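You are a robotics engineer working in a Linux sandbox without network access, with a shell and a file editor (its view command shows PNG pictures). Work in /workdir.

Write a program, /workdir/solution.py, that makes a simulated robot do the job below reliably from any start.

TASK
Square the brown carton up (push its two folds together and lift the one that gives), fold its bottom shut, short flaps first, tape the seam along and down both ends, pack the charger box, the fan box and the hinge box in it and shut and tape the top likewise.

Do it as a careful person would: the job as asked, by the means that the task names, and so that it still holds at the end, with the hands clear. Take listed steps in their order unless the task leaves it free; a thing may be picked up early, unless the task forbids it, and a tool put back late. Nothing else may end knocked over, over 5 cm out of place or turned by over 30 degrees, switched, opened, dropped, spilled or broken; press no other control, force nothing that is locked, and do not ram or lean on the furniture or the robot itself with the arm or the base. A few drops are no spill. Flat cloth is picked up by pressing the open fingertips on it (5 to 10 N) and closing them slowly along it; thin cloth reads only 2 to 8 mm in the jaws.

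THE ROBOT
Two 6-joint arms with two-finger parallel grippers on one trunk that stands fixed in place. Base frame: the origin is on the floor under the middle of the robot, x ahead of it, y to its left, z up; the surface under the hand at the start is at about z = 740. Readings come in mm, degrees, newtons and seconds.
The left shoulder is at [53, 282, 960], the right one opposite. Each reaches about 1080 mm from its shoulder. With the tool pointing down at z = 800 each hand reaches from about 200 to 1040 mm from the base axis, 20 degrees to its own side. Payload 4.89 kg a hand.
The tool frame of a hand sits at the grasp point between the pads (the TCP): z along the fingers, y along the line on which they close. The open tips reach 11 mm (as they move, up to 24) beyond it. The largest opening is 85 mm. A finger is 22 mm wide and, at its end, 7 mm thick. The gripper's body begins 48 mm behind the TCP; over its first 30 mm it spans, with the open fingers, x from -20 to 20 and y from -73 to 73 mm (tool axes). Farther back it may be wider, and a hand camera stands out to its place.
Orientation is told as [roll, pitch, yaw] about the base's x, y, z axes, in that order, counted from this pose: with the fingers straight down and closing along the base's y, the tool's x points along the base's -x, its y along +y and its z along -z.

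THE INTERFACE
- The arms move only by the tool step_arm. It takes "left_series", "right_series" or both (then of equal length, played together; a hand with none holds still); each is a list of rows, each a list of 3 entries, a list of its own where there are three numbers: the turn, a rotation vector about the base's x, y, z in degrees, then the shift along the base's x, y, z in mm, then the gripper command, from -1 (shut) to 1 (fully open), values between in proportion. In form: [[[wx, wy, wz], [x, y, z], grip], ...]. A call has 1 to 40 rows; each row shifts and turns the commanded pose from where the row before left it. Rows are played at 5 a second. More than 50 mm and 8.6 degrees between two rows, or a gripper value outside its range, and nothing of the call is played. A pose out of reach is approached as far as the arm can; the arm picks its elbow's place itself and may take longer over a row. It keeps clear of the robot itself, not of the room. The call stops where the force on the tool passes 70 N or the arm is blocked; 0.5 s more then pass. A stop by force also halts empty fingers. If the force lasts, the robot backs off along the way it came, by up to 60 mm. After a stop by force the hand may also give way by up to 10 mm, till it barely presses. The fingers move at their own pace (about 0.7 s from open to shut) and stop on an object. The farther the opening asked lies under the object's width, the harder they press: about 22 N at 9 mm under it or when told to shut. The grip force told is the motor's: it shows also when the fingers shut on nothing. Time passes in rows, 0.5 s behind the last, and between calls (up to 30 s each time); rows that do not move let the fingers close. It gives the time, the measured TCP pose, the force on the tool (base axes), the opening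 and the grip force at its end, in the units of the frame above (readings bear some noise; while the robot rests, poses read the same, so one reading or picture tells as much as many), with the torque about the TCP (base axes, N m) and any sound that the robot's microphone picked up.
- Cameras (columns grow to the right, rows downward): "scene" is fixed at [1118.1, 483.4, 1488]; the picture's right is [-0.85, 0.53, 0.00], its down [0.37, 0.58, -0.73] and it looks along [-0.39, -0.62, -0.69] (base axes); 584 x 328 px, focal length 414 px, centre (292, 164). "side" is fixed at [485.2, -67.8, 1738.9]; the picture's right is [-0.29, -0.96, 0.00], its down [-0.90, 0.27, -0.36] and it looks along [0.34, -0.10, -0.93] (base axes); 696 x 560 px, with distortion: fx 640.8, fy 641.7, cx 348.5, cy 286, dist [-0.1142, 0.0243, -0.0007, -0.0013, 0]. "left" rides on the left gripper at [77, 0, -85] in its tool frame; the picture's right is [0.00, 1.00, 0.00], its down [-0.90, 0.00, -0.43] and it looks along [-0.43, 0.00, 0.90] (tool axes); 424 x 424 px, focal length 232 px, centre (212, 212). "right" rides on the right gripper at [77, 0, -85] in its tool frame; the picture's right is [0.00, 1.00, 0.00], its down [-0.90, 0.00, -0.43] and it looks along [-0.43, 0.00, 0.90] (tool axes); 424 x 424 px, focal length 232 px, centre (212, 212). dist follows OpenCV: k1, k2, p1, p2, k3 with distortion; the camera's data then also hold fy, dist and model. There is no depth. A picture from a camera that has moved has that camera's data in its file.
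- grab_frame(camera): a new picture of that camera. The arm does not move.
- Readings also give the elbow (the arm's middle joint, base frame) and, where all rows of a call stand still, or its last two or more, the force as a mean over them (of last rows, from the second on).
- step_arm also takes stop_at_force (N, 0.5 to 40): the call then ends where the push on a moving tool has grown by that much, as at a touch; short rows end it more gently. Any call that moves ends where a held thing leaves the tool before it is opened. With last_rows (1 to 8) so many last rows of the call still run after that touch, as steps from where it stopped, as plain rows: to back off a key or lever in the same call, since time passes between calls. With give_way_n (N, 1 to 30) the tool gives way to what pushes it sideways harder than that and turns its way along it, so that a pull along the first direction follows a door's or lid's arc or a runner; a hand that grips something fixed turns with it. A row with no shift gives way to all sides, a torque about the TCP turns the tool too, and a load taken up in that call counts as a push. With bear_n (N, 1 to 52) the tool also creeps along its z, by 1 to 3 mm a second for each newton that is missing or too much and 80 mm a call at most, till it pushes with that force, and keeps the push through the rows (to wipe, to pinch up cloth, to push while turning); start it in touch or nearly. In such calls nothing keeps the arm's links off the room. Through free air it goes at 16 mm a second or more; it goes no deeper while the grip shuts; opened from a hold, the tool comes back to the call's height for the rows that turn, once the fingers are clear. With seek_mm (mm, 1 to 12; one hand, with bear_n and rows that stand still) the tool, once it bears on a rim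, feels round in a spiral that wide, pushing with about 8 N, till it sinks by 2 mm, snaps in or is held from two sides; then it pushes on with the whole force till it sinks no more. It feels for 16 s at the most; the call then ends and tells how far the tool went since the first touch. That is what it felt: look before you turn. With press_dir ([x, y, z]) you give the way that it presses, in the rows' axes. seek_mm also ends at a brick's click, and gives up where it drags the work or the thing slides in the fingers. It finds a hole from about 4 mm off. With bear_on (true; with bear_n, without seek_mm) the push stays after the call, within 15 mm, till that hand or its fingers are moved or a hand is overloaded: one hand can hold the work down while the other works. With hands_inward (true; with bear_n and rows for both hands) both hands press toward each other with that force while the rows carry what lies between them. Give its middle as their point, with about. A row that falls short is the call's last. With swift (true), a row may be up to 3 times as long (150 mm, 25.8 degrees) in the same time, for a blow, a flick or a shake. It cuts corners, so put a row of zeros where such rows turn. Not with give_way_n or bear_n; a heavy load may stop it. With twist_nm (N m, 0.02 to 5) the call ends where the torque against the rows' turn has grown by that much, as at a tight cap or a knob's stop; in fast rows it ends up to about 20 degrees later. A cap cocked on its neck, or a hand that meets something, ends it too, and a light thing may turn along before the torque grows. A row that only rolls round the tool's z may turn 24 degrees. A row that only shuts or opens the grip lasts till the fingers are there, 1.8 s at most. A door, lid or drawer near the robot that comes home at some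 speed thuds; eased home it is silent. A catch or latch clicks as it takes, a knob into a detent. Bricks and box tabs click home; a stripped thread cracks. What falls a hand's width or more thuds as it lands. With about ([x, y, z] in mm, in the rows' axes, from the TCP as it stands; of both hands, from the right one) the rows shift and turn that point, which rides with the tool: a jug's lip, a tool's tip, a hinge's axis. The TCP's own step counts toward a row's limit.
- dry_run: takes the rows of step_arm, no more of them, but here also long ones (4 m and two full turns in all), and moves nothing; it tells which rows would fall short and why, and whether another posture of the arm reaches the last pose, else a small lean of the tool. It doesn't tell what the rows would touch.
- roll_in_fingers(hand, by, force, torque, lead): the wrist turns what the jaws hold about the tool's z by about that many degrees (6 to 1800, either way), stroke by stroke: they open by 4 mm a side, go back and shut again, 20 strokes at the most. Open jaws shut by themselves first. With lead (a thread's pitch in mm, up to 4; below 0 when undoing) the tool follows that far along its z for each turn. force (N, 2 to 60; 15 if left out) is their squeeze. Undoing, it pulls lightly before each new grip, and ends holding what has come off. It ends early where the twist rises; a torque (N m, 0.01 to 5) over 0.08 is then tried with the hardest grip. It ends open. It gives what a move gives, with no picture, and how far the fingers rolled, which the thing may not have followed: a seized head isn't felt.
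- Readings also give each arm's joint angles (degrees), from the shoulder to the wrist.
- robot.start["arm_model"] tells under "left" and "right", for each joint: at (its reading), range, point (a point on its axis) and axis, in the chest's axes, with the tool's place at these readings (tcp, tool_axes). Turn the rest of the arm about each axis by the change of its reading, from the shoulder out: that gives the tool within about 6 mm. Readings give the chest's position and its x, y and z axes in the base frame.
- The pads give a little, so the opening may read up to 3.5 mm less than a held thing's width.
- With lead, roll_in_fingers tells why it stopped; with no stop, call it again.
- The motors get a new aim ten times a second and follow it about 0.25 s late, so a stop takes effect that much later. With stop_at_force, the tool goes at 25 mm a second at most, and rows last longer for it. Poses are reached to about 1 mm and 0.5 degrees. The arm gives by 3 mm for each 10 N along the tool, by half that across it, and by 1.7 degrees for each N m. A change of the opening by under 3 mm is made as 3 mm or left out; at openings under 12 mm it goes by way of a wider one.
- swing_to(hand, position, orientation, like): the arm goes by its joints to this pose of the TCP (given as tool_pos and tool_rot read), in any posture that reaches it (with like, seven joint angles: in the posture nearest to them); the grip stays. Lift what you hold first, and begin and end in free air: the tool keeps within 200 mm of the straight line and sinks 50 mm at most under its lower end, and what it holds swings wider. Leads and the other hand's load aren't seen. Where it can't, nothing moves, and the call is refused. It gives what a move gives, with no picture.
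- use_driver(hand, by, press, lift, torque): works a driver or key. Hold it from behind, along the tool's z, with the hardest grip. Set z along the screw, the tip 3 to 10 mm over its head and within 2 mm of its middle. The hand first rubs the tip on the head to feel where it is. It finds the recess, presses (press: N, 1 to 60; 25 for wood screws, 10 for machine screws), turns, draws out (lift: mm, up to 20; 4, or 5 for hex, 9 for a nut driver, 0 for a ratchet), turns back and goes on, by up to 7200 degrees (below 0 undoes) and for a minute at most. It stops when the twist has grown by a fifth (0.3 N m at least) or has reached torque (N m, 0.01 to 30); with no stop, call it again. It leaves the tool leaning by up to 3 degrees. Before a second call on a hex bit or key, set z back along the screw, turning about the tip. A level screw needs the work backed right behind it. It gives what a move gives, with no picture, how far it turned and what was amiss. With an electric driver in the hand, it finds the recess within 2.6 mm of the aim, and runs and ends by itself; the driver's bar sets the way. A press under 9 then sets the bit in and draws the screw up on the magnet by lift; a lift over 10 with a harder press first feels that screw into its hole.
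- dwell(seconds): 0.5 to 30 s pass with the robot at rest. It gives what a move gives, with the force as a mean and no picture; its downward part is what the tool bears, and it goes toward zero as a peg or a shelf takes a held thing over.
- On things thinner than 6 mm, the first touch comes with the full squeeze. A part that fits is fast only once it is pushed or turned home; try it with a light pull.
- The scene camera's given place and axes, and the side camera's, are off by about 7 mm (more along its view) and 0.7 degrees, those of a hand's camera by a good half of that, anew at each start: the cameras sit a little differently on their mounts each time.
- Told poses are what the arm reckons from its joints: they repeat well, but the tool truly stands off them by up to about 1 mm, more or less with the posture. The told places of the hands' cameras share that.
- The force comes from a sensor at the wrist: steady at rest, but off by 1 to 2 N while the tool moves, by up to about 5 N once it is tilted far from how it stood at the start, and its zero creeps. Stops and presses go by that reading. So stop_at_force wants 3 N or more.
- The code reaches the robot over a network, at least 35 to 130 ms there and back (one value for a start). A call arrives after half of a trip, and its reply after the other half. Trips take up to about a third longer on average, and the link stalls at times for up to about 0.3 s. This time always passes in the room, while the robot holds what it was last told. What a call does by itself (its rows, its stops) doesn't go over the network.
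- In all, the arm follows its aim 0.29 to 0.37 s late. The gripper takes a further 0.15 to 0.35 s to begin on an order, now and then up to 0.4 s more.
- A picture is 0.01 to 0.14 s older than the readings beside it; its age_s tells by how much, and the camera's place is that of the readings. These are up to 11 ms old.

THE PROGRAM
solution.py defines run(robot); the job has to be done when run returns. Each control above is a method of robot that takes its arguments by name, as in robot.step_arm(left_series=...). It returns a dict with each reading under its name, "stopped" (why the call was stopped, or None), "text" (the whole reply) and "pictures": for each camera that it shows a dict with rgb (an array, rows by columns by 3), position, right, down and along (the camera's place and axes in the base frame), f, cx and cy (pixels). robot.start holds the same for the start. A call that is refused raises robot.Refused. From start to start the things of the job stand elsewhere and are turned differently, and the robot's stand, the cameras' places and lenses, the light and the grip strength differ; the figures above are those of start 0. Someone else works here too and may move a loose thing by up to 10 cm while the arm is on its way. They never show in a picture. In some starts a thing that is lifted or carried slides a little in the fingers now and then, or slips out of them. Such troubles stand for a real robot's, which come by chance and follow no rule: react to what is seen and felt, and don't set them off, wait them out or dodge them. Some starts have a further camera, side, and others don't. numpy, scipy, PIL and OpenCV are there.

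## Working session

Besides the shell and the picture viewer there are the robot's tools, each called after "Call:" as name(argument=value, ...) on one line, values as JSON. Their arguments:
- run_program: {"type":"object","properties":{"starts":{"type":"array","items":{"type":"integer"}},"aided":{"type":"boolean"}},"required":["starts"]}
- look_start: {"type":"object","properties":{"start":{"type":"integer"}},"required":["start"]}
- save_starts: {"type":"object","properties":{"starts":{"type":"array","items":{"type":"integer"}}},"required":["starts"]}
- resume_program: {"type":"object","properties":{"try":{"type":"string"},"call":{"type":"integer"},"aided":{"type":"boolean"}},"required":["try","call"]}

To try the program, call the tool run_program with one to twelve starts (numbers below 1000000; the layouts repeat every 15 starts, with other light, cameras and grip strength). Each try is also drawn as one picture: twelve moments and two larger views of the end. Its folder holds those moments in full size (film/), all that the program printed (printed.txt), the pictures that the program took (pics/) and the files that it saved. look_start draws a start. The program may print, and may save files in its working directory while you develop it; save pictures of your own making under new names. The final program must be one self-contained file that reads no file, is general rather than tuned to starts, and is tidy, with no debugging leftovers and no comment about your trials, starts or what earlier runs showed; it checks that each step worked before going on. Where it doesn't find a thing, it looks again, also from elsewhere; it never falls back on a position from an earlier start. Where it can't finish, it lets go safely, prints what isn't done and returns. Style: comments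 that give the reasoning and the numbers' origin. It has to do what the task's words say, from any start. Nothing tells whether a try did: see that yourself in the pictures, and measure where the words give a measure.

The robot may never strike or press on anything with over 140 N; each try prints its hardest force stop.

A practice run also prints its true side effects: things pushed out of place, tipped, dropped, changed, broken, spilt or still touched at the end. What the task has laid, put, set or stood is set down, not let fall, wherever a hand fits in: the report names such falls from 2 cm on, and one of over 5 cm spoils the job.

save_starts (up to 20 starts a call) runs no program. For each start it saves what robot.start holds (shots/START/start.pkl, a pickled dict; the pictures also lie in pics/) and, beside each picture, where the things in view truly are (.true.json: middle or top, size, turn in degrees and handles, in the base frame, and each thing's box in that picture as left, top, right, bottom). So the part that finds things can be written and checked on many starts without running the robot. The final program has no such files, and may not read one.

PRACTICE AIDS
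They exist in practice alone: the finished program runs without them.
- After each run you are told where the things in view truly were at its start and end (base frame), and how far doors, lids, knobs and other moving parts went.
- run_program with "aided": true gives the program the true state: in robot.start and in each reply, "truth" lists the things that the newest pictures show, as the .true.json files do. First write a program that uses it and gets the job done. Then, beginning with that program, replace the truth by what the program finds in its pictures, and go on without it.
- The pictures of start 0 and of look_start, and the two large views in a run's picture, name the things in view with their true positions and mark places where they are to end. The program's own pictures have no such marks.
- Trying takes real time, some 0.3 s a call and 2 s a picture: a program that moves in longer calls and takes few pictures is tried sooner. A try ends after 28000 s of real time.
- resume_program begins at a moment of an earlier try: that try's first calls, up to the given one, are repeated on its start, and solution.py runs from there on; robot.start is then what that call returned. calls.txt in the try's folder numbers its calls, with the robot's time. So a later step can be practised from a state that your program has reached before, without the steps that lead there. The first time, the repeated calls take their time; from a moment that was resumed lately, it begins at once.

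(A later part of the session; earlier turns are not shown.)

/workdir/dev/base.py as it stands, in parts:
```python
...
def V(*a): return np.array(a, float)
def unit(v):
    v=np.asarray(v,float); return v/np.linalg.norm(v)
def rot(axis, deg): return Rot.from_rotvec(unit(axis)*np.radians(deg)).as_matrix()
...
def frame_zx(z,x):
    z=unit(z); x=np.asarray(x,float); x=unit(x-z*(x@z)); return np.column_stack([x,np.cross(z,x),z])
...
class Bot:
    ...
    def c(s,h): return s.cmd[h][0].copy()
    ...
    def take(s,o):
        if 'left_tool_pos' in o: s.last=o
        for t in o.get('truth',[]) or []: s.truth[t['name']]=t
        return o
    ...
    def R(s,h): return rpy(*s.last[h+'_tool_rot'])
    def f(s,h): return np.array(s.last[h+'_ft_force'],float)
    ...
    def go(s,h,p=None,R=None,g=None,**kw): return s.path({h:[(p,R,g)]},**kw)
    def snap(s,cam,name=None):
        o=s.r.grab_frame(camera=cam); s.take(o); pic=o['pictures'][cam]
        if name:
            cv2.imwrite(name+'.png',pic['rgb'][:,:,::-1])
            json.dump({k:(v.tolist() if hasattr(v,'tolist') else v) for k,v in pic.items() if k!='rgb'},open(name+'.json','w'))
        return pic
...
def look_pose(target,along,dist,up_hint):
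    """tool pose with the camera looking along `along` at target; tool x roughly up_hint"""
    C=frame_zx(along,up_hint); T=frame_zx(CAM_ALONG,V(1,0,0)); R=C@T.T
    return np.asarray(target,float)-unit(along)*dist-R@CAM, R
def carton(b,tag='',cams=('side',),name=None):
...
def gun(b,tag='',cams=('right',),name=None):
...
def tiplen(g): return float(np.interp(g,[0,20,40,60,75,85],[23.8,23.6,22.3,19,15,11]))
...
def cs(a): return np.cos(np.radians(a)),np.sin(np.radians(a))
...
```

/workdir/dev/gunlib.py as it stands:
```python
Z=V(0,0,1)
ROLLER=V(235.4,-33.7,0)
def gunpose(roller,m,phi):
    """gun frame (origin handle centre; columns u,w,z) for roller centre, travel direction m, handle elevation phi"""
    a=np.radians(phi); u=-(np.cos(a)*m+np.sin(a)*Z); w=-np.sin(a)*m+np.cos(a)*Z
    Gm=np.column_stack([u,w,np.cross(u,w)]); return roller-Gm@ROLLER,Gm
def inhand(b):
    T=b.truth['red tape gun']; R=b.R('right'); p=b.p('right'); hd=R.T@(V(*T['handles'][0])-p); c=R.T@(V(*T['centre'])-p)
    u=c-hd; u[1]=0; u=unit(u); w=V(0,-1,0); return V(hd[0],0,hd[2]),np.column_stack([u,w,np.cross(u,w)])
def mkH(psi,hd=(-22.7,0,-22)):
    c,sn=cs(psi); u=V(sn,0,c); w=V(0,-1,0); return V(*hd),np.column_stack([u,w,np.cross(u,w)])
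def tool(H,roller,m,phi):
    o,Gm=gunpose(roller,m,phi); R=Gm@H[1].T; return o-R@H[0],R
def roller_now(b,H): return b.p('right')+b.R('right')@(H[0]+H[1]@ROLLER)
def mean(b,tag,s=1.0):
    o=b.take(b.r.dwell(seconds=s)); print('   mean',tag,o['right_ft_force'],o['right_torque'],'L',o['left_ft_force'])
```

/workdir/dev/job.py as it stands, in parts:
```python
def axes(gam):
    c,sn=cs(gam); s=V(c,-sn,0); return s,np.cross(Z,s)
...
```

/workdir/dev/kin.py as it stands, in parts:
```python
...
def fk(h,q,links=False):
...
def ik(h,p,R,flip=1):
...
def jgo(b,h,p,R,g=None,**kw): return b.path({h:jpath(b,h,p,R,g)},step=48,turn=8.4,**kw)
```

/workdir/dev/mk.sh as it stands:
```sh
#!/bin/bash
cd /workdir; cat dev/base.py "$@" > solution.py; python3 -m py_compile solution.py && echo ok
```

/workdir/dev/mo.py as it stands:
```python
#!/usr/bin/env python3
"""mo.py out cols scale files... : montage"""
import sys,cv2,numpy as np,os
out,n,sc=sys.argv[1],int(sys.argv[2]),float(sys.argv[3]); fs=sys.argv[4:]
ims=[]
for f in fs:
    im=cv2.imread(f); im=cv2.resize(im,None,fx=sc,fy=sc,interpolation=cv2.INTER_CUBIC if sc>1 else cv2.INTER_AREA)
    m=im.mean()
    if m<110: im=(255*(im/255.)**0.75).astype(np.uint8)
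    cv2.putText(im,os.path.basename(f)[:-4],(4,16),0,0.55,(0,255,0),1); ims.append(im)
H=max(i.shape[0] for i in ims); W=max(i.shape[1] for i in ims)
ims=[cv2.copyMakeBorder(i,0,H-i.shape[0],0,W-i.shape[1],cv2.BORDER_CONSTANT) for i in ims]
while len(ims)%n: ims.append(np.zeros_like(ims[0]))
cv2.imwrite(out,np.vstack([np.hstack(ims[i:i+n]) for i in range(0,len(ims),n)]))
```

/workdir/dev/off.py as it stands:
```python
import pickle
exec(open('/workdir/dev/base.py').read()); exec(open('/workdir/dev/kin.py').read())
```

View /workdir/tmp/a.png

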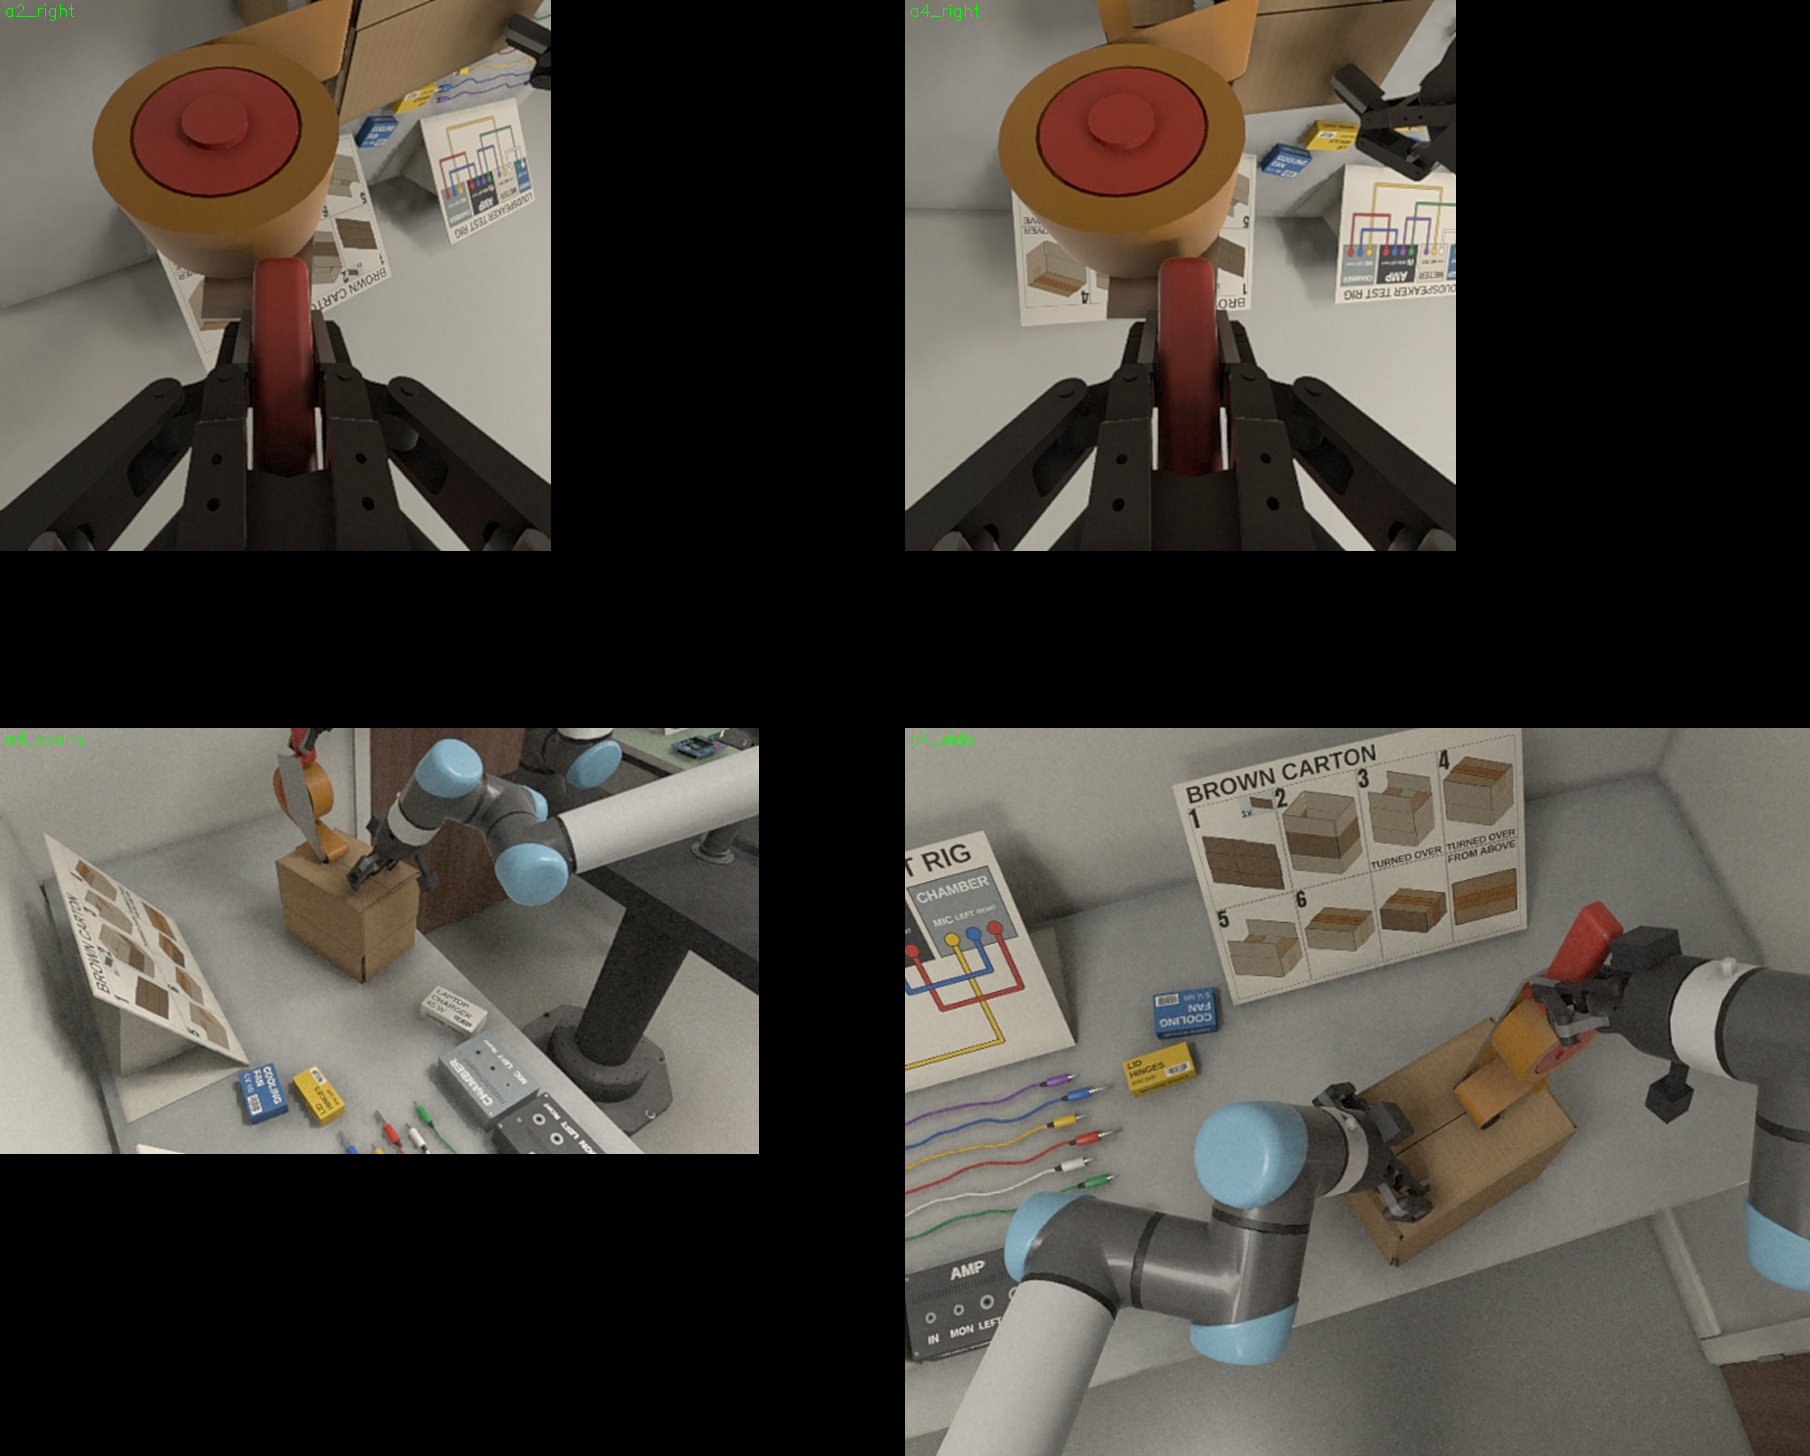

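```bash
cd /workdir && cat > dev/m.py <<'E'
def run(robot):
    b=Bot(robot); b.grip['left']=1; b.grip['right']=-1
    H=mkH(43); C=V(732,-245,919.7); gam=75; s,a=axes(gam); m=-s
    P=lambda e,dz,phi:tool(H,C+s*e+Z*dz,m,phi)
    def rep(tag,name=None,cams=('right',)):
        o=b.take(b.r.dwell(seconds=0.6)); r=roller_now(b,H)-C; f=b.f('right')
        print(f"{tag}: roller s{r@s:.1f} a{r@a:.1f} z{r[2]:.1f} F s{f@s:.1f} a{f@a:.1f} z{f[2]:.1f} M",o['right_torque'],'gap',o['right_finger_gap'],'L',o['left_ft_force'],o['left_tool_pos'][2])
        if name: gun(b,tag,cams=cams,name=name)
    b.go('right',*P(105,11,85),step=4); rep('air')
    b.go('right',*P(105,6,85),step=2); rep('6')
    b.go('right',*P(105,3,85),step=2); rep('3','a1')
    b.go('right',*P(60,3,85),step=4); rep('top1','a2')
    b.go('right',*P(0,3,85),step=4); rep('top2','a3',('right','scene','side')); carton(b,'top')
E
dev/mk.sh dev/kin.py dev/gunlib.py dev/job.py dev/m.py
```

```text
ok
```

Call:
resume_program(try="028_start0", call=149, aided=true)

```text
start 0: the program ran to its end; ended at 313 s after 16 calls; force stops 0; side effects: carton back bottom is still touched; carton front bottom is still touched; tape gun is still touched; picture: runs/029_start0/film.png
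truly, at the start (base frame, mm): brown carton middle [795.0, -165.0, 742.0], turned -90.0 degrees; charger box middle [682.0, 46.0, 758.0], turned 109.0 degrees; brown carton inside top [750.0, -165.0, 818.0], turned -90.0 degrees; fan box middle [1026.0, 4.0, 752.0], turned 82.0 degrees; hinge box middle [956.0, 53.0, 753.0], turned -87.0 degrees; brown carton back bottom flap middle [706.0, -315.0, 751.0], turned to 0.0 degrees (shut 90.0, open 0.0); brown carton back wall middle [795.0, -315.0, 751.0], turned to 178.0 degrees (shut 90.0, open 0.0); brown carton front bottom flap middle [706.0, -165.0, 742.0], turned to 0.0 degrees (shut 90.0, open 0.0); green plug middle [836.0, 160.0, 746.0], turned 1.0 degrees; brown carton left bottom flap middle [710.0, -130.0, 748.0], turned to 0.0 degrees (shut 90.0, open 0.0); white plug middle [866.0, 184.0, 746.0], turned 1.0 degrees; brown carton back top flap middle [884.0, -315.0, 751.0], turned to 0.0 degrees (shut 90.0, open 0.0); brown carton left wall middle [795.0, -130.0, 748.0], turned to 2.0 degrees (shut 90.0, open 0.0); red plug middle [894.0, 152.0, 747.0], turned 179.0 degrees; yellow plug middle [926.0, 184.0, 746.0], turned 1.0 degrees; brown carton front top flap middle [884.0, -165.0, 742.0], turned to 0.0 degrees (shut 90.0, open 0.0)
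truly, at the end (base frame, mm): brown carton middle [658.0, -265.0, 866.0], turned -75.0 degrees; charger box middle [687.0, 38.0, 758.0], turned 111.0 degrees; brown carton inside top [732.0, -245.0, 911.0], turned -75.0 degrees; fan box middle [1026.0, 4.0, 752.0], turned 82.0 degrees; hinge box middle [956.0, 53.0, 753.0], turned -87.0 degrees; brown carton left bottom flap middle [713.0, -173.0, 913.0], turned to 90.1 degrees (shut 90.0, open 0.0); brown carton back bottom flap middle [769.0, -233.0, 917.0], turned to 90.3 degrees (shut 90.0, open 0.0); brown carton front bottom flap middle [695.0, -255.0, 917.0], turned to 90.3 degrees (shut 90.0, open 0.0); brown carton left wall middle [702.0, -136.0, 866.0], turned to 90.7 degrees (shut 90.0, open 0.0); red tape gun middle [742.0, -284.0, 1076.0], turned -76.0 degrees; brown carton back wall middle [805.0, -223.0, 866.0], turned to 89.3 degrees (shut 90.0, open 0.0); brown carton right bottom flap middle [751.0, -315.0, 913.0], turned to 90.2 degrees (shut 90.0, open 0.0); brown carton left top flap middle [702.0, -136.0, 781.0], turned to 0.2 degrees (shut 90.0, open 0.0); brown carton back top flap middle [805.0, -223.0, 778.0], turned to 0.9 degrees (shut 90.0, open 0.0); brown carton front top flap middle [658.0, -265.0, 778.0], turned to 0.6 degrees (shut 90.0, open 0.0); brown carton right wall middle [761.0, -352.0, 866.0], turned to 90.7 degrees (shut 90.0, open 0.0)
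truly, parts that move: brown carton back bottom flap turns from 90 (shut) to 0 (open) degrees: 0 at the start, 0 to 90.3 on the way, 90.3 at the end; brown carton back wall turns from 90 (shut) to 0 (open) degrees: 178 at the start, 89.3 to 178 on the way, 89.3 at the end; brown carton front bottom flap turns from 90 (shut) to 0 (open) degrees: 0 at the start, 0 to 90.3 on the way, 90.3 at the end; brown carton left bottom flap turns from 90 (shut) to 0 (open) degrees: 0 at the start, 0 to 90.1 on the way, 90.1 at the end; brown carton back top flap turns from 90 (shut) to 0 (open) degrees: 0 at the start, 0 to 1.1 on the way, 0.9 at the end; brown carton left wall turns from 90 (shut) to 0 (open) degrees: 2 at the start, 2 to 90.7 on the way, 90.7 at the end; brown carton front top flap turns from 90 (shut) to 0 (open) degrees: 0 at the start, 0 to 0.6 on the way, 0.6 at the end; brown carton right bottom flap turns from 90 (shut) to 0 (open) degrees: 90 at the start, 90 to 90.2 on the way, 90.2 at the end
air: roller s104.3 a-1.1 z11.0 F s0.8 a-2.2 z-3.1 M [0.3, -0.1, 0.16] gap 22.0 L [-0.1, -1.4, 14.1] 930.4
6: roller s104.6 a-1.1 z10.2 F s1.0 a-2.3 z4.6 M [0.31, -0.08, 0.14] gap 22.0 L [0.3, -1.6, 14.3] 930.4
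3: roller s104.5 a-0.9 z10.0 F s1.2 a-2.6 z10.5 M [0.37, 0.0, 0.16] gap 22.0 L [0.3, -1.6, 14.1] 930.4
  <3> t=303.2 hd(tool)[-22.9  -0.8 -21.5] c(tool)[ 40.8 -17.7  46. ] yaw-80.0 tilt90 z[917.0, 1235.0] | p [760.5, -362.3, 1135.7] F [-2.2, -1.8, 10.5] M [0.37, 0.0, 0.16] gap 22.0 22.0 
top1: roller s61.6 a0.1 z10.0 F s2.5 a-1.7 z11.6 M [0.15, -0.2, 0.13] gap 22.0 L [0.4, -2.0, 14.3] 930.4
  <top1> t=307.5 hd(tool)[-23.8  -0.5 -22. ] c(tool)[ 41.4 -17.4  45.8] yaw-76.0 tilt90 z[917.0, 1235.0] | p [748.6, -319.0, 1135.8] F [-1.0, -2.9, 11.6] M [0.15, -0.2, 0.13] gap 22.0 22.3 
top2: roller s2.2 a1.0 z10.0 F s2.3 a-2.2 z10.8 M [0.16, -0.29, 0.12] gap 22.0 L [0.4, -1.0, 13.8] 930.4
  <top2> t=312.4 hd(tool)[-23.5  -0.  -22.3] c(tool)[ 41.2 -18.1  46.1] yaw-76.0 tilt90 z[917.0, 1235.0] | p [734.1, -261.4, 1135.8] F [-1.5, -2.8, 10.8] M [0.16, -0.29, 0.12] gap 22.0 21.8 
  <top> t=312.4 c[658.0, -265.0, 866.0] yaw-75.0 tilt90 kbf=90 ktf=1 kw=89 fbf=90 ftf=1 lbf=90 ltf=0 lw=91 rbf=90 rw=91  | FL [0.4, -1.0, 13.8] FR [-1.5, -2.8, 10.8]
```

```bash
cd /workdir && python3 dev/mo.py tmp/a.png 2 1.2 runs/029_start0/a2_right.png runs/029_start0/a3_right.png runs/029_start0/a3_scene.png  runs/029_start0/a3_side.png
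```

```text
(no output)
```

View /workdir/tmp/a.png

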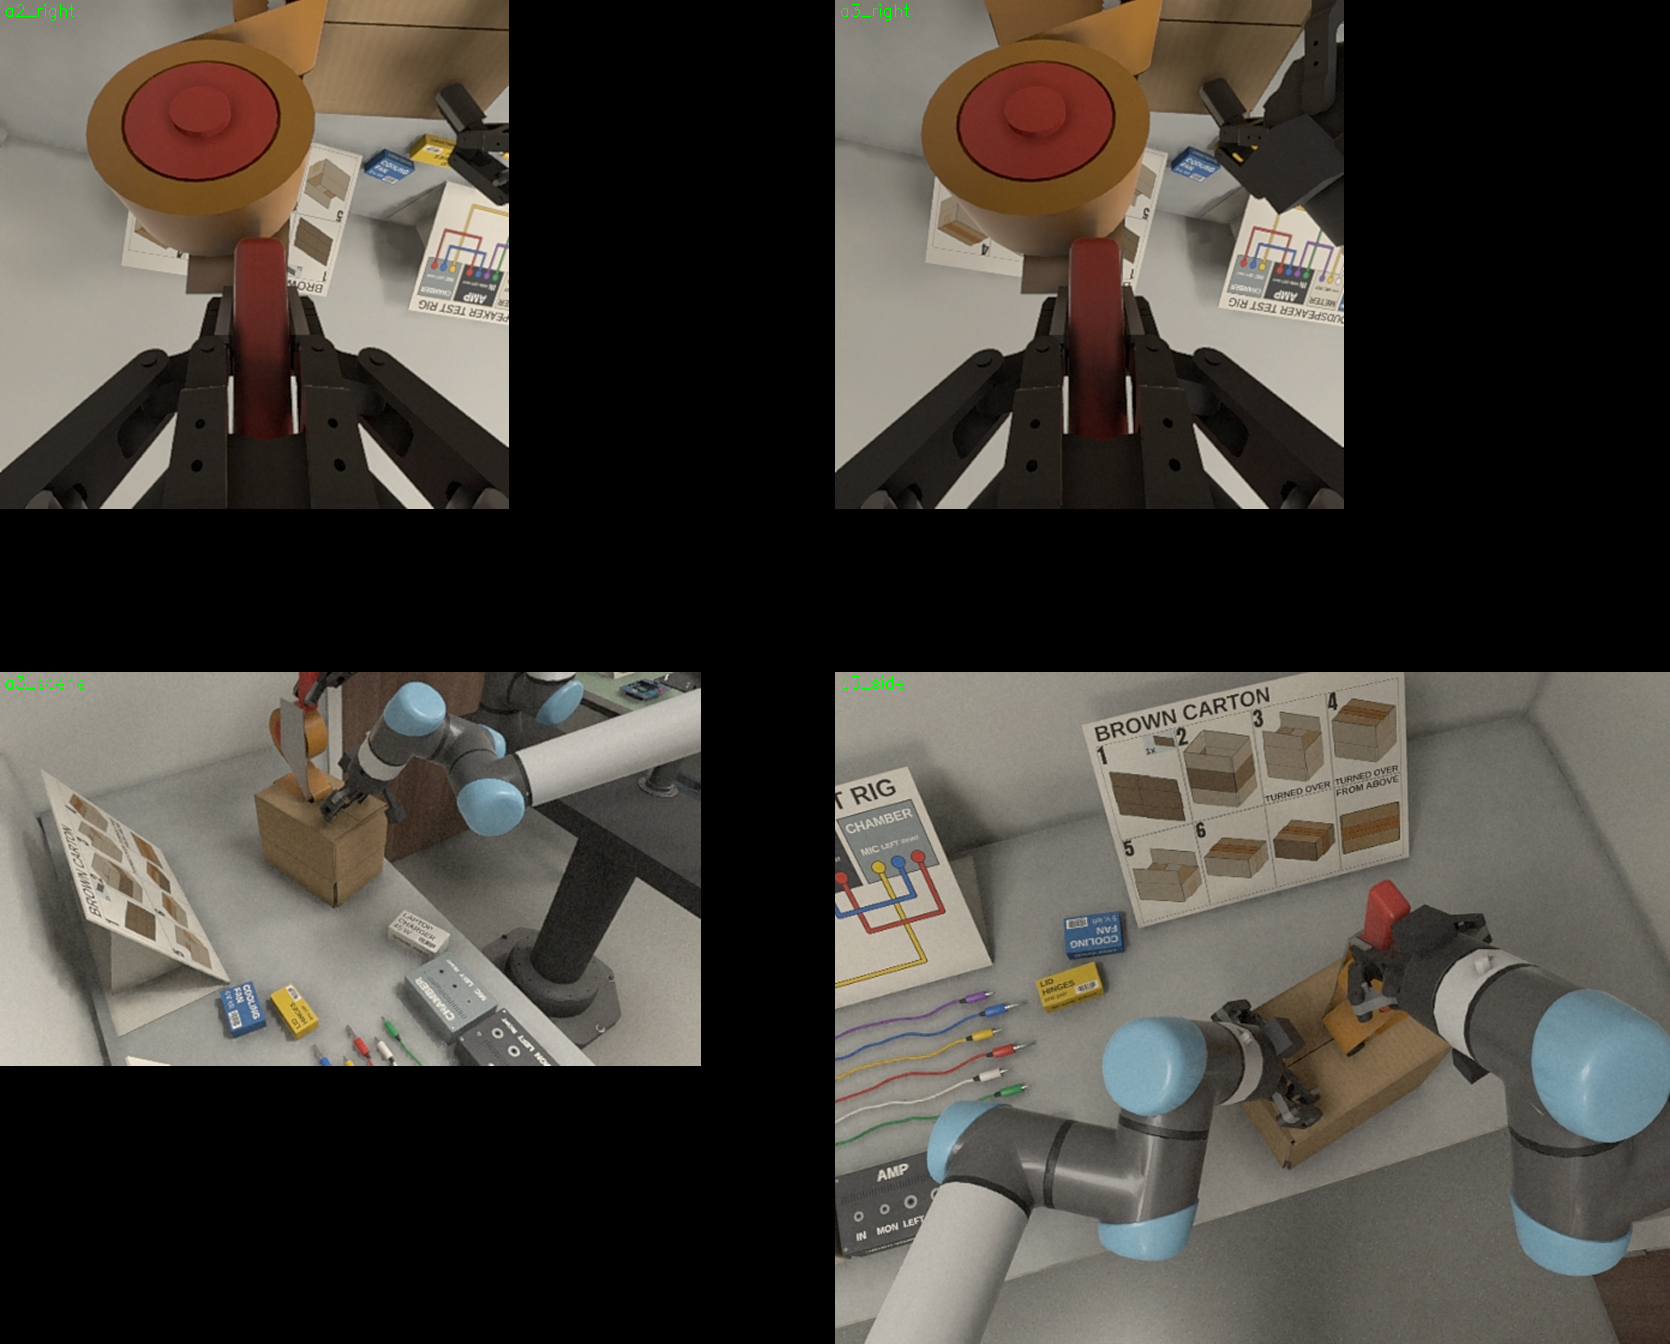

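```bash
cd /workdir && cat > dev/crop.py <<'E'
#!/usr/bin/env python3
"""crop.py out cols scale file:x0,y0,x1,y1 ..."""
import sys,cv2,numpy as np,os
out,n,sc=sys.argv[1],int(sys.argv[2]),float(sys.argv[3]); ims=[]
for a in sys.argv[4:]:
    f,r=a.split(':'); x0,y0,x1,y1=map(int,r.split(',')); im=cv2.imread(f)[y0:y1,x0:x1]
    im=cv2.resize(im,None,fx=sc,fy=sc,interpolation=cv2.INTER_CUBIC); im=(255*(im/255.)**0.7).astype(np.uint8); ims.append(im)
H=max(i.shape[0] for i in ims); W=max(i.shape[1] for i in ims)
ims=[cv2.copyMakeBorder(i,0,H-i.shape[0],0,W-i.shape[1],cv2.BORDER_CONSTANT) for i in ims]
while len(ims)%n: ims.append(np.zeros_like(ims[0]))
cv2.imwrite(out,np.vstack([np.hstack(ims[i:i+n]) for i in range(0,len(ims),n)]))
E
python3 dev/crop.py tmp/a.png 2 3.2 runs/028_start0/a4_side.png:370,200,540,350 runs/029_start0/a3_side.png:370,200,540,350 runs/028_start0/a4_scene.png:190,40,360,190 runs/029_start0/a3_scene.png:190,40,360,190
```

```text
(no output)
```

View /workdir/tmp/a.png

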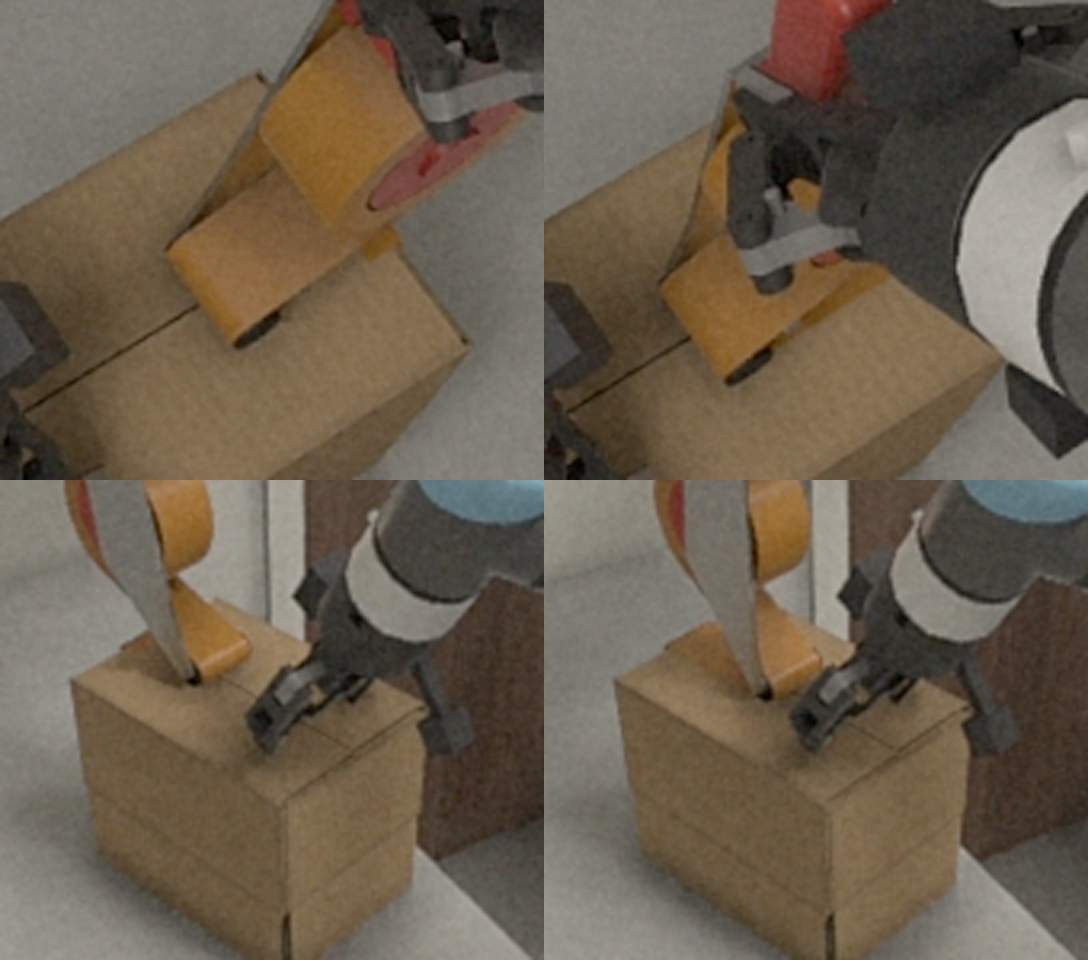

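```bash
cd /workdir
tail -3 runs/029_start0/calls.txt; cat > dev/m.py <<'E'
def run(robot):
    b=Bot(robot); b.grip['left']=1; b.grip['right']=-1
    H=mkH(43); C=V(732,-245,919.7); gam=75; s,a=axes(gam); m=-s
    P=lambda e,dz,phi:tool(H,C+s*e+Z*dz,m,phi)
    def rep(tag,name=None,cams=('right',)):
        o=b.take(b.r.dwell(seconds=0.6)); r=roller_now(b,H)-C; f=b.f('right')
        print(f"{tag}: roller s{r@s:.1f} a{r@a:.1f} z{r[2]:.1f} F s{f@s:.1f} a{f@a:.1f} z{f[2]:.1f} M",o['right_torque'],'gap',o['right_finger_gap'],[l for l in o['text'].split('\n') if 'sound' in l or 'hear' in l])
        if name: gun(b,tag,cams=cams,name=name)
    b.go('left',b.c('left')+Z*60-s*40); carton(b,'left off')
    jgo(b,'left',*look_pose(C-s*60,s*0.8-Z*0.5+a*0.1,330,Z)); b.snap('left','l0'); rep('now')
    b.go('right',*P(0,3,85)); b.go('right',*P(-100,3,85),step=6); rep('top3'); b.snap('left','l1'); carton(b,'end')
    b.go('right',*P(-100,60,85),step=6); rep('lift'); b.snap('left','l2'); carton(b,'lift')
    b.go('right',*P(50,120,85),step=20); rep('away'); b.snap('left','l3'); b.snap('scene','s3'); carton(b,'away')
    b.go('right',*P(230,20,85),step=30); b.snap('right','r4'); b.snap('side','s4'); b.r.dwell(seconds=10); carton(b,'later')
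E
dev/mk.sh dev/kin.py dev/gunlib.py dev/job.py dev/m.py
```

```text
163 312.6 s grab_frame
164 312.6 s grab_frame
165 312.7 s grab_frame
ok
```

Call:
resume_program(try="029_start0", call=160, aided=true)

```text
start 0: the program ran to its end; ended at 348 s after 24 calls; force stops 0; side effects: tape gun is still touched; picture: runs/030_start0/film.png
truly, at the start (base frame, mm): brown carton middle [795.0, -165.0, 742.0], turned -90.0 degrees; charger box middle [682.0, 46.0, 758.0], turned 109.0 degrees; brown carton inside top [750.0, -165.0, 818.0], turned -90.0 degrees; fan box middle [1026.0, 4.0, 752.0], turned 82.0 degrees; hinge box middle [956.0, 53.0, 753.0], turned -87.0 degrees; brown carton back bottom flap middle [706.0, -315.0, 751.0], turned to 0.0 degrees (shut 90.0, open 0.0); brown carton back wall middle [795.0, -315.0, 751.0], turned to 178.0 degrees (shut 90.0, open 0.0); brown carton front bottom flap middle [706.0, -165.0, 742.0], turned to 0.0 degrees (shut 90.0, open 0.0); green plug middle [836.0, 160.0, 746.0], turned 1.0 degrees; brown carton left bottom flap middle [710.0, -130.0, 748.0], turned to 0.0 degrees (shut 90.0, open 0.0); white plug middle [866.0, 184.0, 746.0], turned 1.0 degrees; brown carton back top flap middle [884.0, -315.0, 751.0], turned to 0.0 degrees (shut 90.0, open 0.0); brown carton left wall middle [795.0, -130.0, 748.0], turned to 2.0 degrees (shut 90.0, open 0.0); red plug middle [894.0, 152.0, 747.0], turned 179.0 degrees; yellow plug middle [926.0, 184.0, 746.0], turned 1.0 degrees; brown carton front top flap middle [884.0, -165.0, 742.0], turned to 0.0 degrees (shut 90.0, open 0.0)
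truly, at the end (base frame, mm): brown carton middle [658.0, -265.0, 866.0], turned -75.0 degrees; charger box middle [687.0, 38.0, 758.0], turned 111.0 degrees; brown carton inside top [732.0, -245.0, 911.0], turned -75.0 degrees; fan box middle [1026.0, 4.0, 752.0], turned 82.0 degrees; hinge box middle [956.0, 53.0, 753.0], turned -87.0 degrees; red tape gun middle [802.0, -503.0, 1078.0], turned -89.0 degrees; brown carton left wall middle [702.0, -136.0, 866.0], turned to 90.7 degrees (shut 90.0, open 0.0); brown carton left bottom flap middle [713.0, -173.0, 913.0], turned to 90.1 degrees (shut 90.0, open 0.0); brown carton left top flap middle [702.0, -136.0, 782.0], turned to 0.2 degrees (shut 90.0, open 0.0); brown carton front bottom flap middle [695.0, -255.0, 917.0], turned to 90.3 degrees (shut 90.0, open 0.0); brown carton back bottom flap middle [769.0, -233.0, 917.0], turned to 90.4 degrees (shut 90.0, open 0.0); brown carton right bottom flap middle [751.0, -315.0, 913.0], turned to 90.3 degrees (shut 90.0, open 0.0); brown carton right wall middle [761.0, -352.0, 866.0], turned to 90.7 degrees (shut 90.0, open 0.0); brown carton back wall middle [805.0, -222.0, 866.0], turned to 89.3 degrees (shut 90.0, open 0.0); brown carton front top flap middle [658.0, -265.0, 778.0], turned to 0.6 degrees (shut 90.0, open 0.0); green plug middle [836.0, 160.0, 746.0], turned 1.0 degrees
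truly, parts that move: brown carton back bottom flap turns from 90 (shut) to 0 (open) degrees: 0 at the start, 0 to 90.4 on the way, 90.4 at the end; brown carton back wall turns from 90 (shut) to 0 (open) degrees: 178 at the start, 89.3 to 178 on the way, 89.3 at the end; brown carton front bottom flap turns from 90 (shut) to 0 (open) degrees: 0 at the start, 0 to 90.3 on the way, 90.3 at the end; brown carton left bottom flap turns from 90 (shut) to 0 (open) degrees: 0 at the start, 0 to 90.1 on the way, 90.1 at the end; brown carton back top flap turns from 90 (shut) to 0 (open) degrees: 0 at the start, 0 to 0.9 on the way, 0.9 at the end; brown carton left wall turns from 90 (shut) to 0 (open) degrees: 2 at the start, 2 to 90.7 on the way, 90.7 at the end; brown carton front top flap turns from 90 (shut) to 0 (open) degrees: 0 at the start, 0 to 0.7 on the way, 0.6 at the end; brown carton right bottom flap turns from 90 (shut) to 0 (open) degrees: 90 at the start, 90 to 90.3 on the way, 90.3 at the end
  <left off> t=312.4 c[658.0, -265.0, 866.0] yaw-75.0 tilt90 kbf=90 ktf=1 kw=89 fbf=90 ftf=1 lbf=90 ltf=0 lw=91 rbf=90 rw=91  | FL [-0.3, -1.0, -2.1] FR [-1.7, -2.5, 11.1] 
now: roller s0.8 a0.9 z9.9 F s1.8 a-2.0 z11.2 M [0.21, -0.22, 0.13] gap 22.0 []
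top3: roller s-102.7 a1.4 z10.3 F s2.4 a-3.1 z24.9 M [0.32, -0.1, 0.14] gap 22.0 []
  <end> t=327.0 c[657.0, -262.0, 869.0] yaw-75.0 tilt90 kbf=90 ktf=1 kw=89 fbf=90 ftf=1 lbf=90 ltf=0 lw=91 rbf=90 rw=91  | FL [-0.9, -1.8, -4.1] FR [-2.4, -3.1, 24.9] 
lift: roller s-102.6 a-0.9 z52.5 F s-0.3 a-2.3 z-3.2 M [0.18, -0.14, 0.04] gap 22.0 []
  <lift> t=331.0 c[658.0, -265.0, 866.0] yaw-75.0 tilt90 kbf=90 ktf=1 kw=89 fbf=90 ftf=1 lbf=90 ltf=0 lw=91 rbf=90  | FL [-0.9, -1.6, -4.2] FR [-2.3, -0.3, -3.2] 
away: roller s47.4 a-1.1 z113.1 F s-0.0 a-1.2 z-3.0 M [0.19, -0.01, 0.08] gap 22.0 []
  <away> t=334.8 c[658.0, -265.0, 866.0] yaw-75.0 tilt90 kbf=90 ktf=1 kw=89 fbf=90 ftf=1 lbf=90 ltf=0 lw=91 rbf=90  | FL [-1.0, -1.9, -4.3] FR [-1.2, -0.3, -3.0] 
  <later> t=337.0 c[658.0, -265.0, 866.0] yaw-75.0 tilt90 kbf=90 kw=89 fbf=90 ftf=1 lbf=90 ltf=0 lw=91 rbf=90 rw=91  | FL [-0.9, -2.2, -4.1] FR [-1.7, -0.6, -2.0]
```

```bash
cd /workdir && d=runs/030_start0; python3 dev/mo.py tmp/a.png 3 1.1 $d/l0.png $d/l1.png $d/l2.png $d/l3.png $d/r4.png $d/s3.png
```

```text
(no output)
```

View /workdir/tmp/a.png

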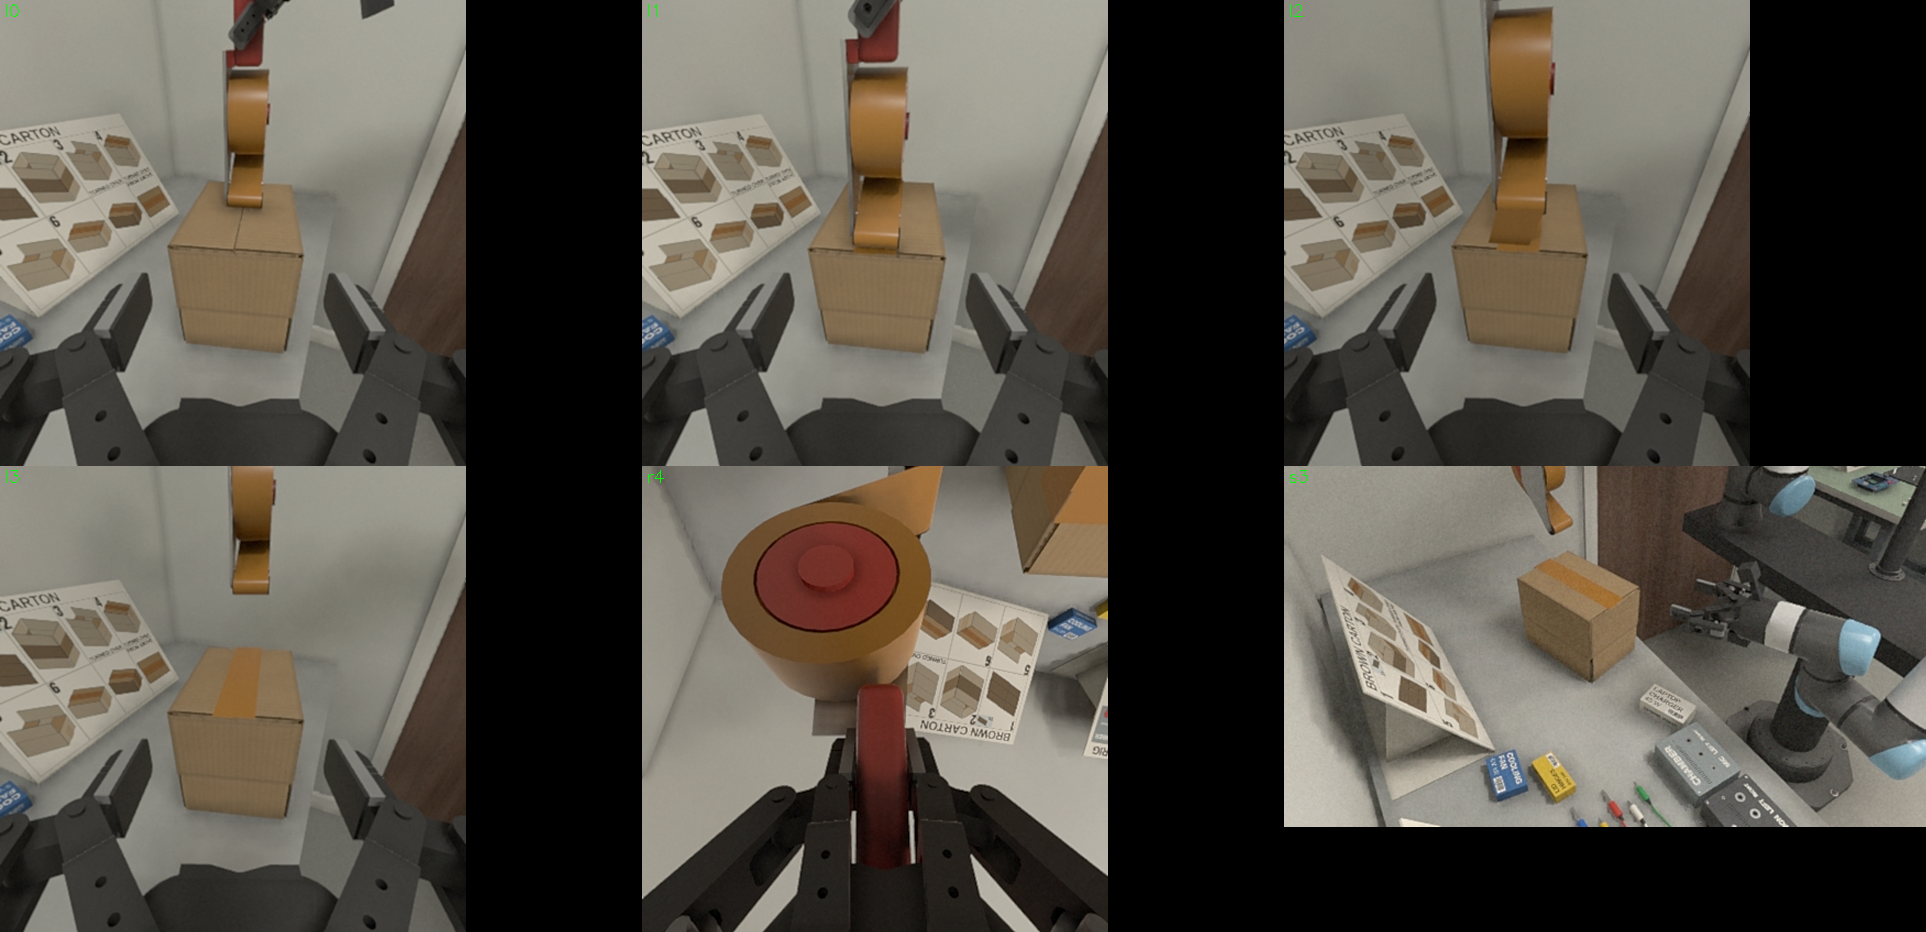

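```bash
cd /workdir
cat > dev/col.py <<'E'
def seg(a,b,r,step=20):
    n=int(np.ceil(np.linalg.norm(b-a)/step))+1; return np.column_stack([np.linspace(a,b,n),np.full(n,r)])
def balls(h,p,R,gap=0,parts=False):
    q=ik(h,p,R)
    if q is None: return None
    _,_,(S,E2,E,W1,W2,W,p)=fk(h,q,True); n=unit(W2-W1); a5=unit(W-W2); x,y,z=R.T
    o=gap/2+6
    d=dict(upper=seg(S,E2,60),elbow=seg(E2+n*10,E,60),fore=seg(E,W1,45),w1=seg(W1-n*20,W2,45),w2=seg(W2-a5*20,W,45),w3=seg(W-z*20,p-z*110,43),
       cam=np.vstack([seg(p+x*77-z*92,p+x*77-z*92,26),seg(p+x*40-z*110,p+x*77-z*95,14,10)]),
       hand=np.vstack([seg(p-z*70-y*(18+gap*.42),p-z*70+y*(18+gap*.42),23,10)]+[seg(p-z*50+y*k*(o+18),p-z*15+y*k*(o+4),13,10) for k in(-1,1)]+[seg(p-z*15+y*k*o,p+z*(tiplen(gap)-10)+y*k*o,11,8) for k in(-1,1)]))
    return d if parts else np.vstack(list(d.values()))
def gunballs(o,Gm):
    L=[seg(V(-45,0,0),V(50,0,0),20,10),seg(V(235,-34,-15),V(235,-34,15),14,10),seg(V(160,0,-16),V(225,-25,-16),14,10),seg(V(160,25,0),V(222,-15,0),26,10)]
    L+=[np.array([[122+32*np.cos(t),25+32*np.sin(t),0,32]]) for t in np.arange(8)*np.pi/4]
    B=np.vstack(L); B[:,:3]=o+B[:,:3]@Gm.T; return B
def dist(A,B):
    return (np.linalg.norm(A[:,None,:3]-B[None,:,:3],axis=2)-A[:,None,3]-B[None,:,3]).min()
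def wally(A): return (A[:,1]-A[:,3]).min()
E
cat > tmp/k.py <<'E'
exec(open('/workdir/dev/off.py').read()); exec(open('/workdir/dev/gunlib.py').read()); exec(open('/workdir/dev/job.py').read()); exec(open('/workdir/dev/col.py').read())
import itertools
H=mkH(43)
def rb(C,s,e,dz,phi):
    A=balls('right',*tool(H,C+s*e+Z*dz,-s,phi),22)
    return None if A is None else np.vstack([A,gunballs(*gunpose(C+s*e+Z*dz,-s,phi))])
for C in (V(740,-230,919.7),V(790,-230,919.7),V(790,-230,845.3)):
  print('C',C)
  for gam in (90,75,60,45,30):
    s,a=axes(gam)
    far=[(phi,None if (A:=rb(C,s,124,-55,phi)) is None else int(wally(A))) for phi in (95,105,115)]
    near=[rb(C,s,*w) for w in ((-105,11,35),(-124,0,30),(-124,-55,30))]
    if any(n is None for n in near): print(gam,far,'near unreachable'); continue
    N=np.vstack(near); best=[]
    for sv,av,lean,az,roll in itertools.product((-90,-50,0),(55,),(0,15,30,45),range(0,360,30),(0,90,180,270)):
        if lean==0 and az: continue
        c,sn=cs(lean); d=V(*cs(az),0); R=frame_zx(-d*sn-Z*c,rot(Z,roll)@d+Z*0.01); p=C+s*sv+a*av-R[:,2]*23.8+Z*5
        B=balls('left',p,R)
        if B is not None: best.append((round(dist(B,N)),sv,av,lean,az,roll))
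    best.sort(reverse=True); print(gam,far,best[:3])
E
time python3 tmp/k.py
```

```text
C [ 740.  -230.   919.7]
90 [(95, -594), (105, -642), (115, -686)] [(-61, -90, 55, 45, 90, 270), (-61, -90, 55, 45, 90, 180), (-61, -90, 55, 45, 90, 90)]
75 [(95, -625), (105, -673), (115, -718)] [(-10, -90, 55, 15, 90, 270), (-10, -90, 55, 15, 90, 180), (-10, -90, 55, 15, 90, 0)]
60 [(95, -644), (105, -689), (115, -731)] [(11, -50, 55, 45, 90, 270), (11, -50, 55, 45, 90, 180), (11, -50, 55, 45, 90, 0)]
45 [(95, -649), (105, -687), (115, -725)] [(66, 0, 55, 45, 90, 270), (55, 0, 55, 45, 90, 180), (55, 0, 55, 45, 90, 0)]
30 [(95, -640), (105, -669), (115, -697)] [(81, 0, 55, 45, 90, 270), (76, 0, 55, 30, 90, 270), (69, 0, 55, 45, 90, 180)]
C [ 790.  -230.   919.7]
90 [(95, -597), (105, -647), (115, -693)] [(-61, -90, 55, 45, 90, 270), (-61, -90, 55, 45, 90, 180), (-61, -90, 55, 45, 90, 90)]
75 [(95, -628), (105, -678), (115, -723)] [(-31, -50, 55, 30, 90, 270), (-31, -50, 55, 30, 90, 180), (-31, -50, 55, 30, 90, 0)]
60 [(95, -647), (105, -692), (115, -736)] [(10, -50, 55, 45, 90, 270), (10, -50, 55, 45, 90, 180), (10, -50, 55, 45, 90, 0)]
45 [(95, -652), (105, -690), (115, -728)] [(66, 0, 55, 45, 90, 270), (55, 0, 55, 45, 90, 180), (55, 0, 55, 45, 90, 0)]
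30 [(95, -642), (105, -671), (115, None)] [(81, 0, 55, 45, 90, 270), (76, 0, 55, 30, 90, 270), (69, 0, 55, 45, 90, 180)]
C [ 790.  -230.   845.3]
90 [(95, -597), (105, -647), (115, -693)] [(-61, -90, 55, 45, 90, 270), (-61, -90, 55, 45, 90, 180), (-61, -90, 55, 45, 90, 90)]
75 [(95, -628), (105, -678), (115, -723)] [(-16, -90, 55, 15, 90, 270), (-16, -90, 55, 15, 90, 180), (-16, -90, 55, 15, 90, 0)]
60 [(95, -647), (105, -692), (115, -736)] [(10, -50, 55, 45, 90, 270), (10, -50, 55, 45, 90, 180), (10, -50, 55, 45, 90, 0)]
45 [(95, -652), (105, -690), (115, -728)] [(66, 0, 55, 45, 90, 270), (55, 0, 55, 45, 90, 180), (55, 0, 55, 45, 90, 0)]
30 [(95, -642), (105, -671), (115, None)] [(81, 0, 55, 45, 90, 270), (76, 0, 55, 30, 90, 270), (69, 0, 55, 45, 90, 180)]
real	0m11.453s
user	0m9.111s
sys	0m2.261s
```

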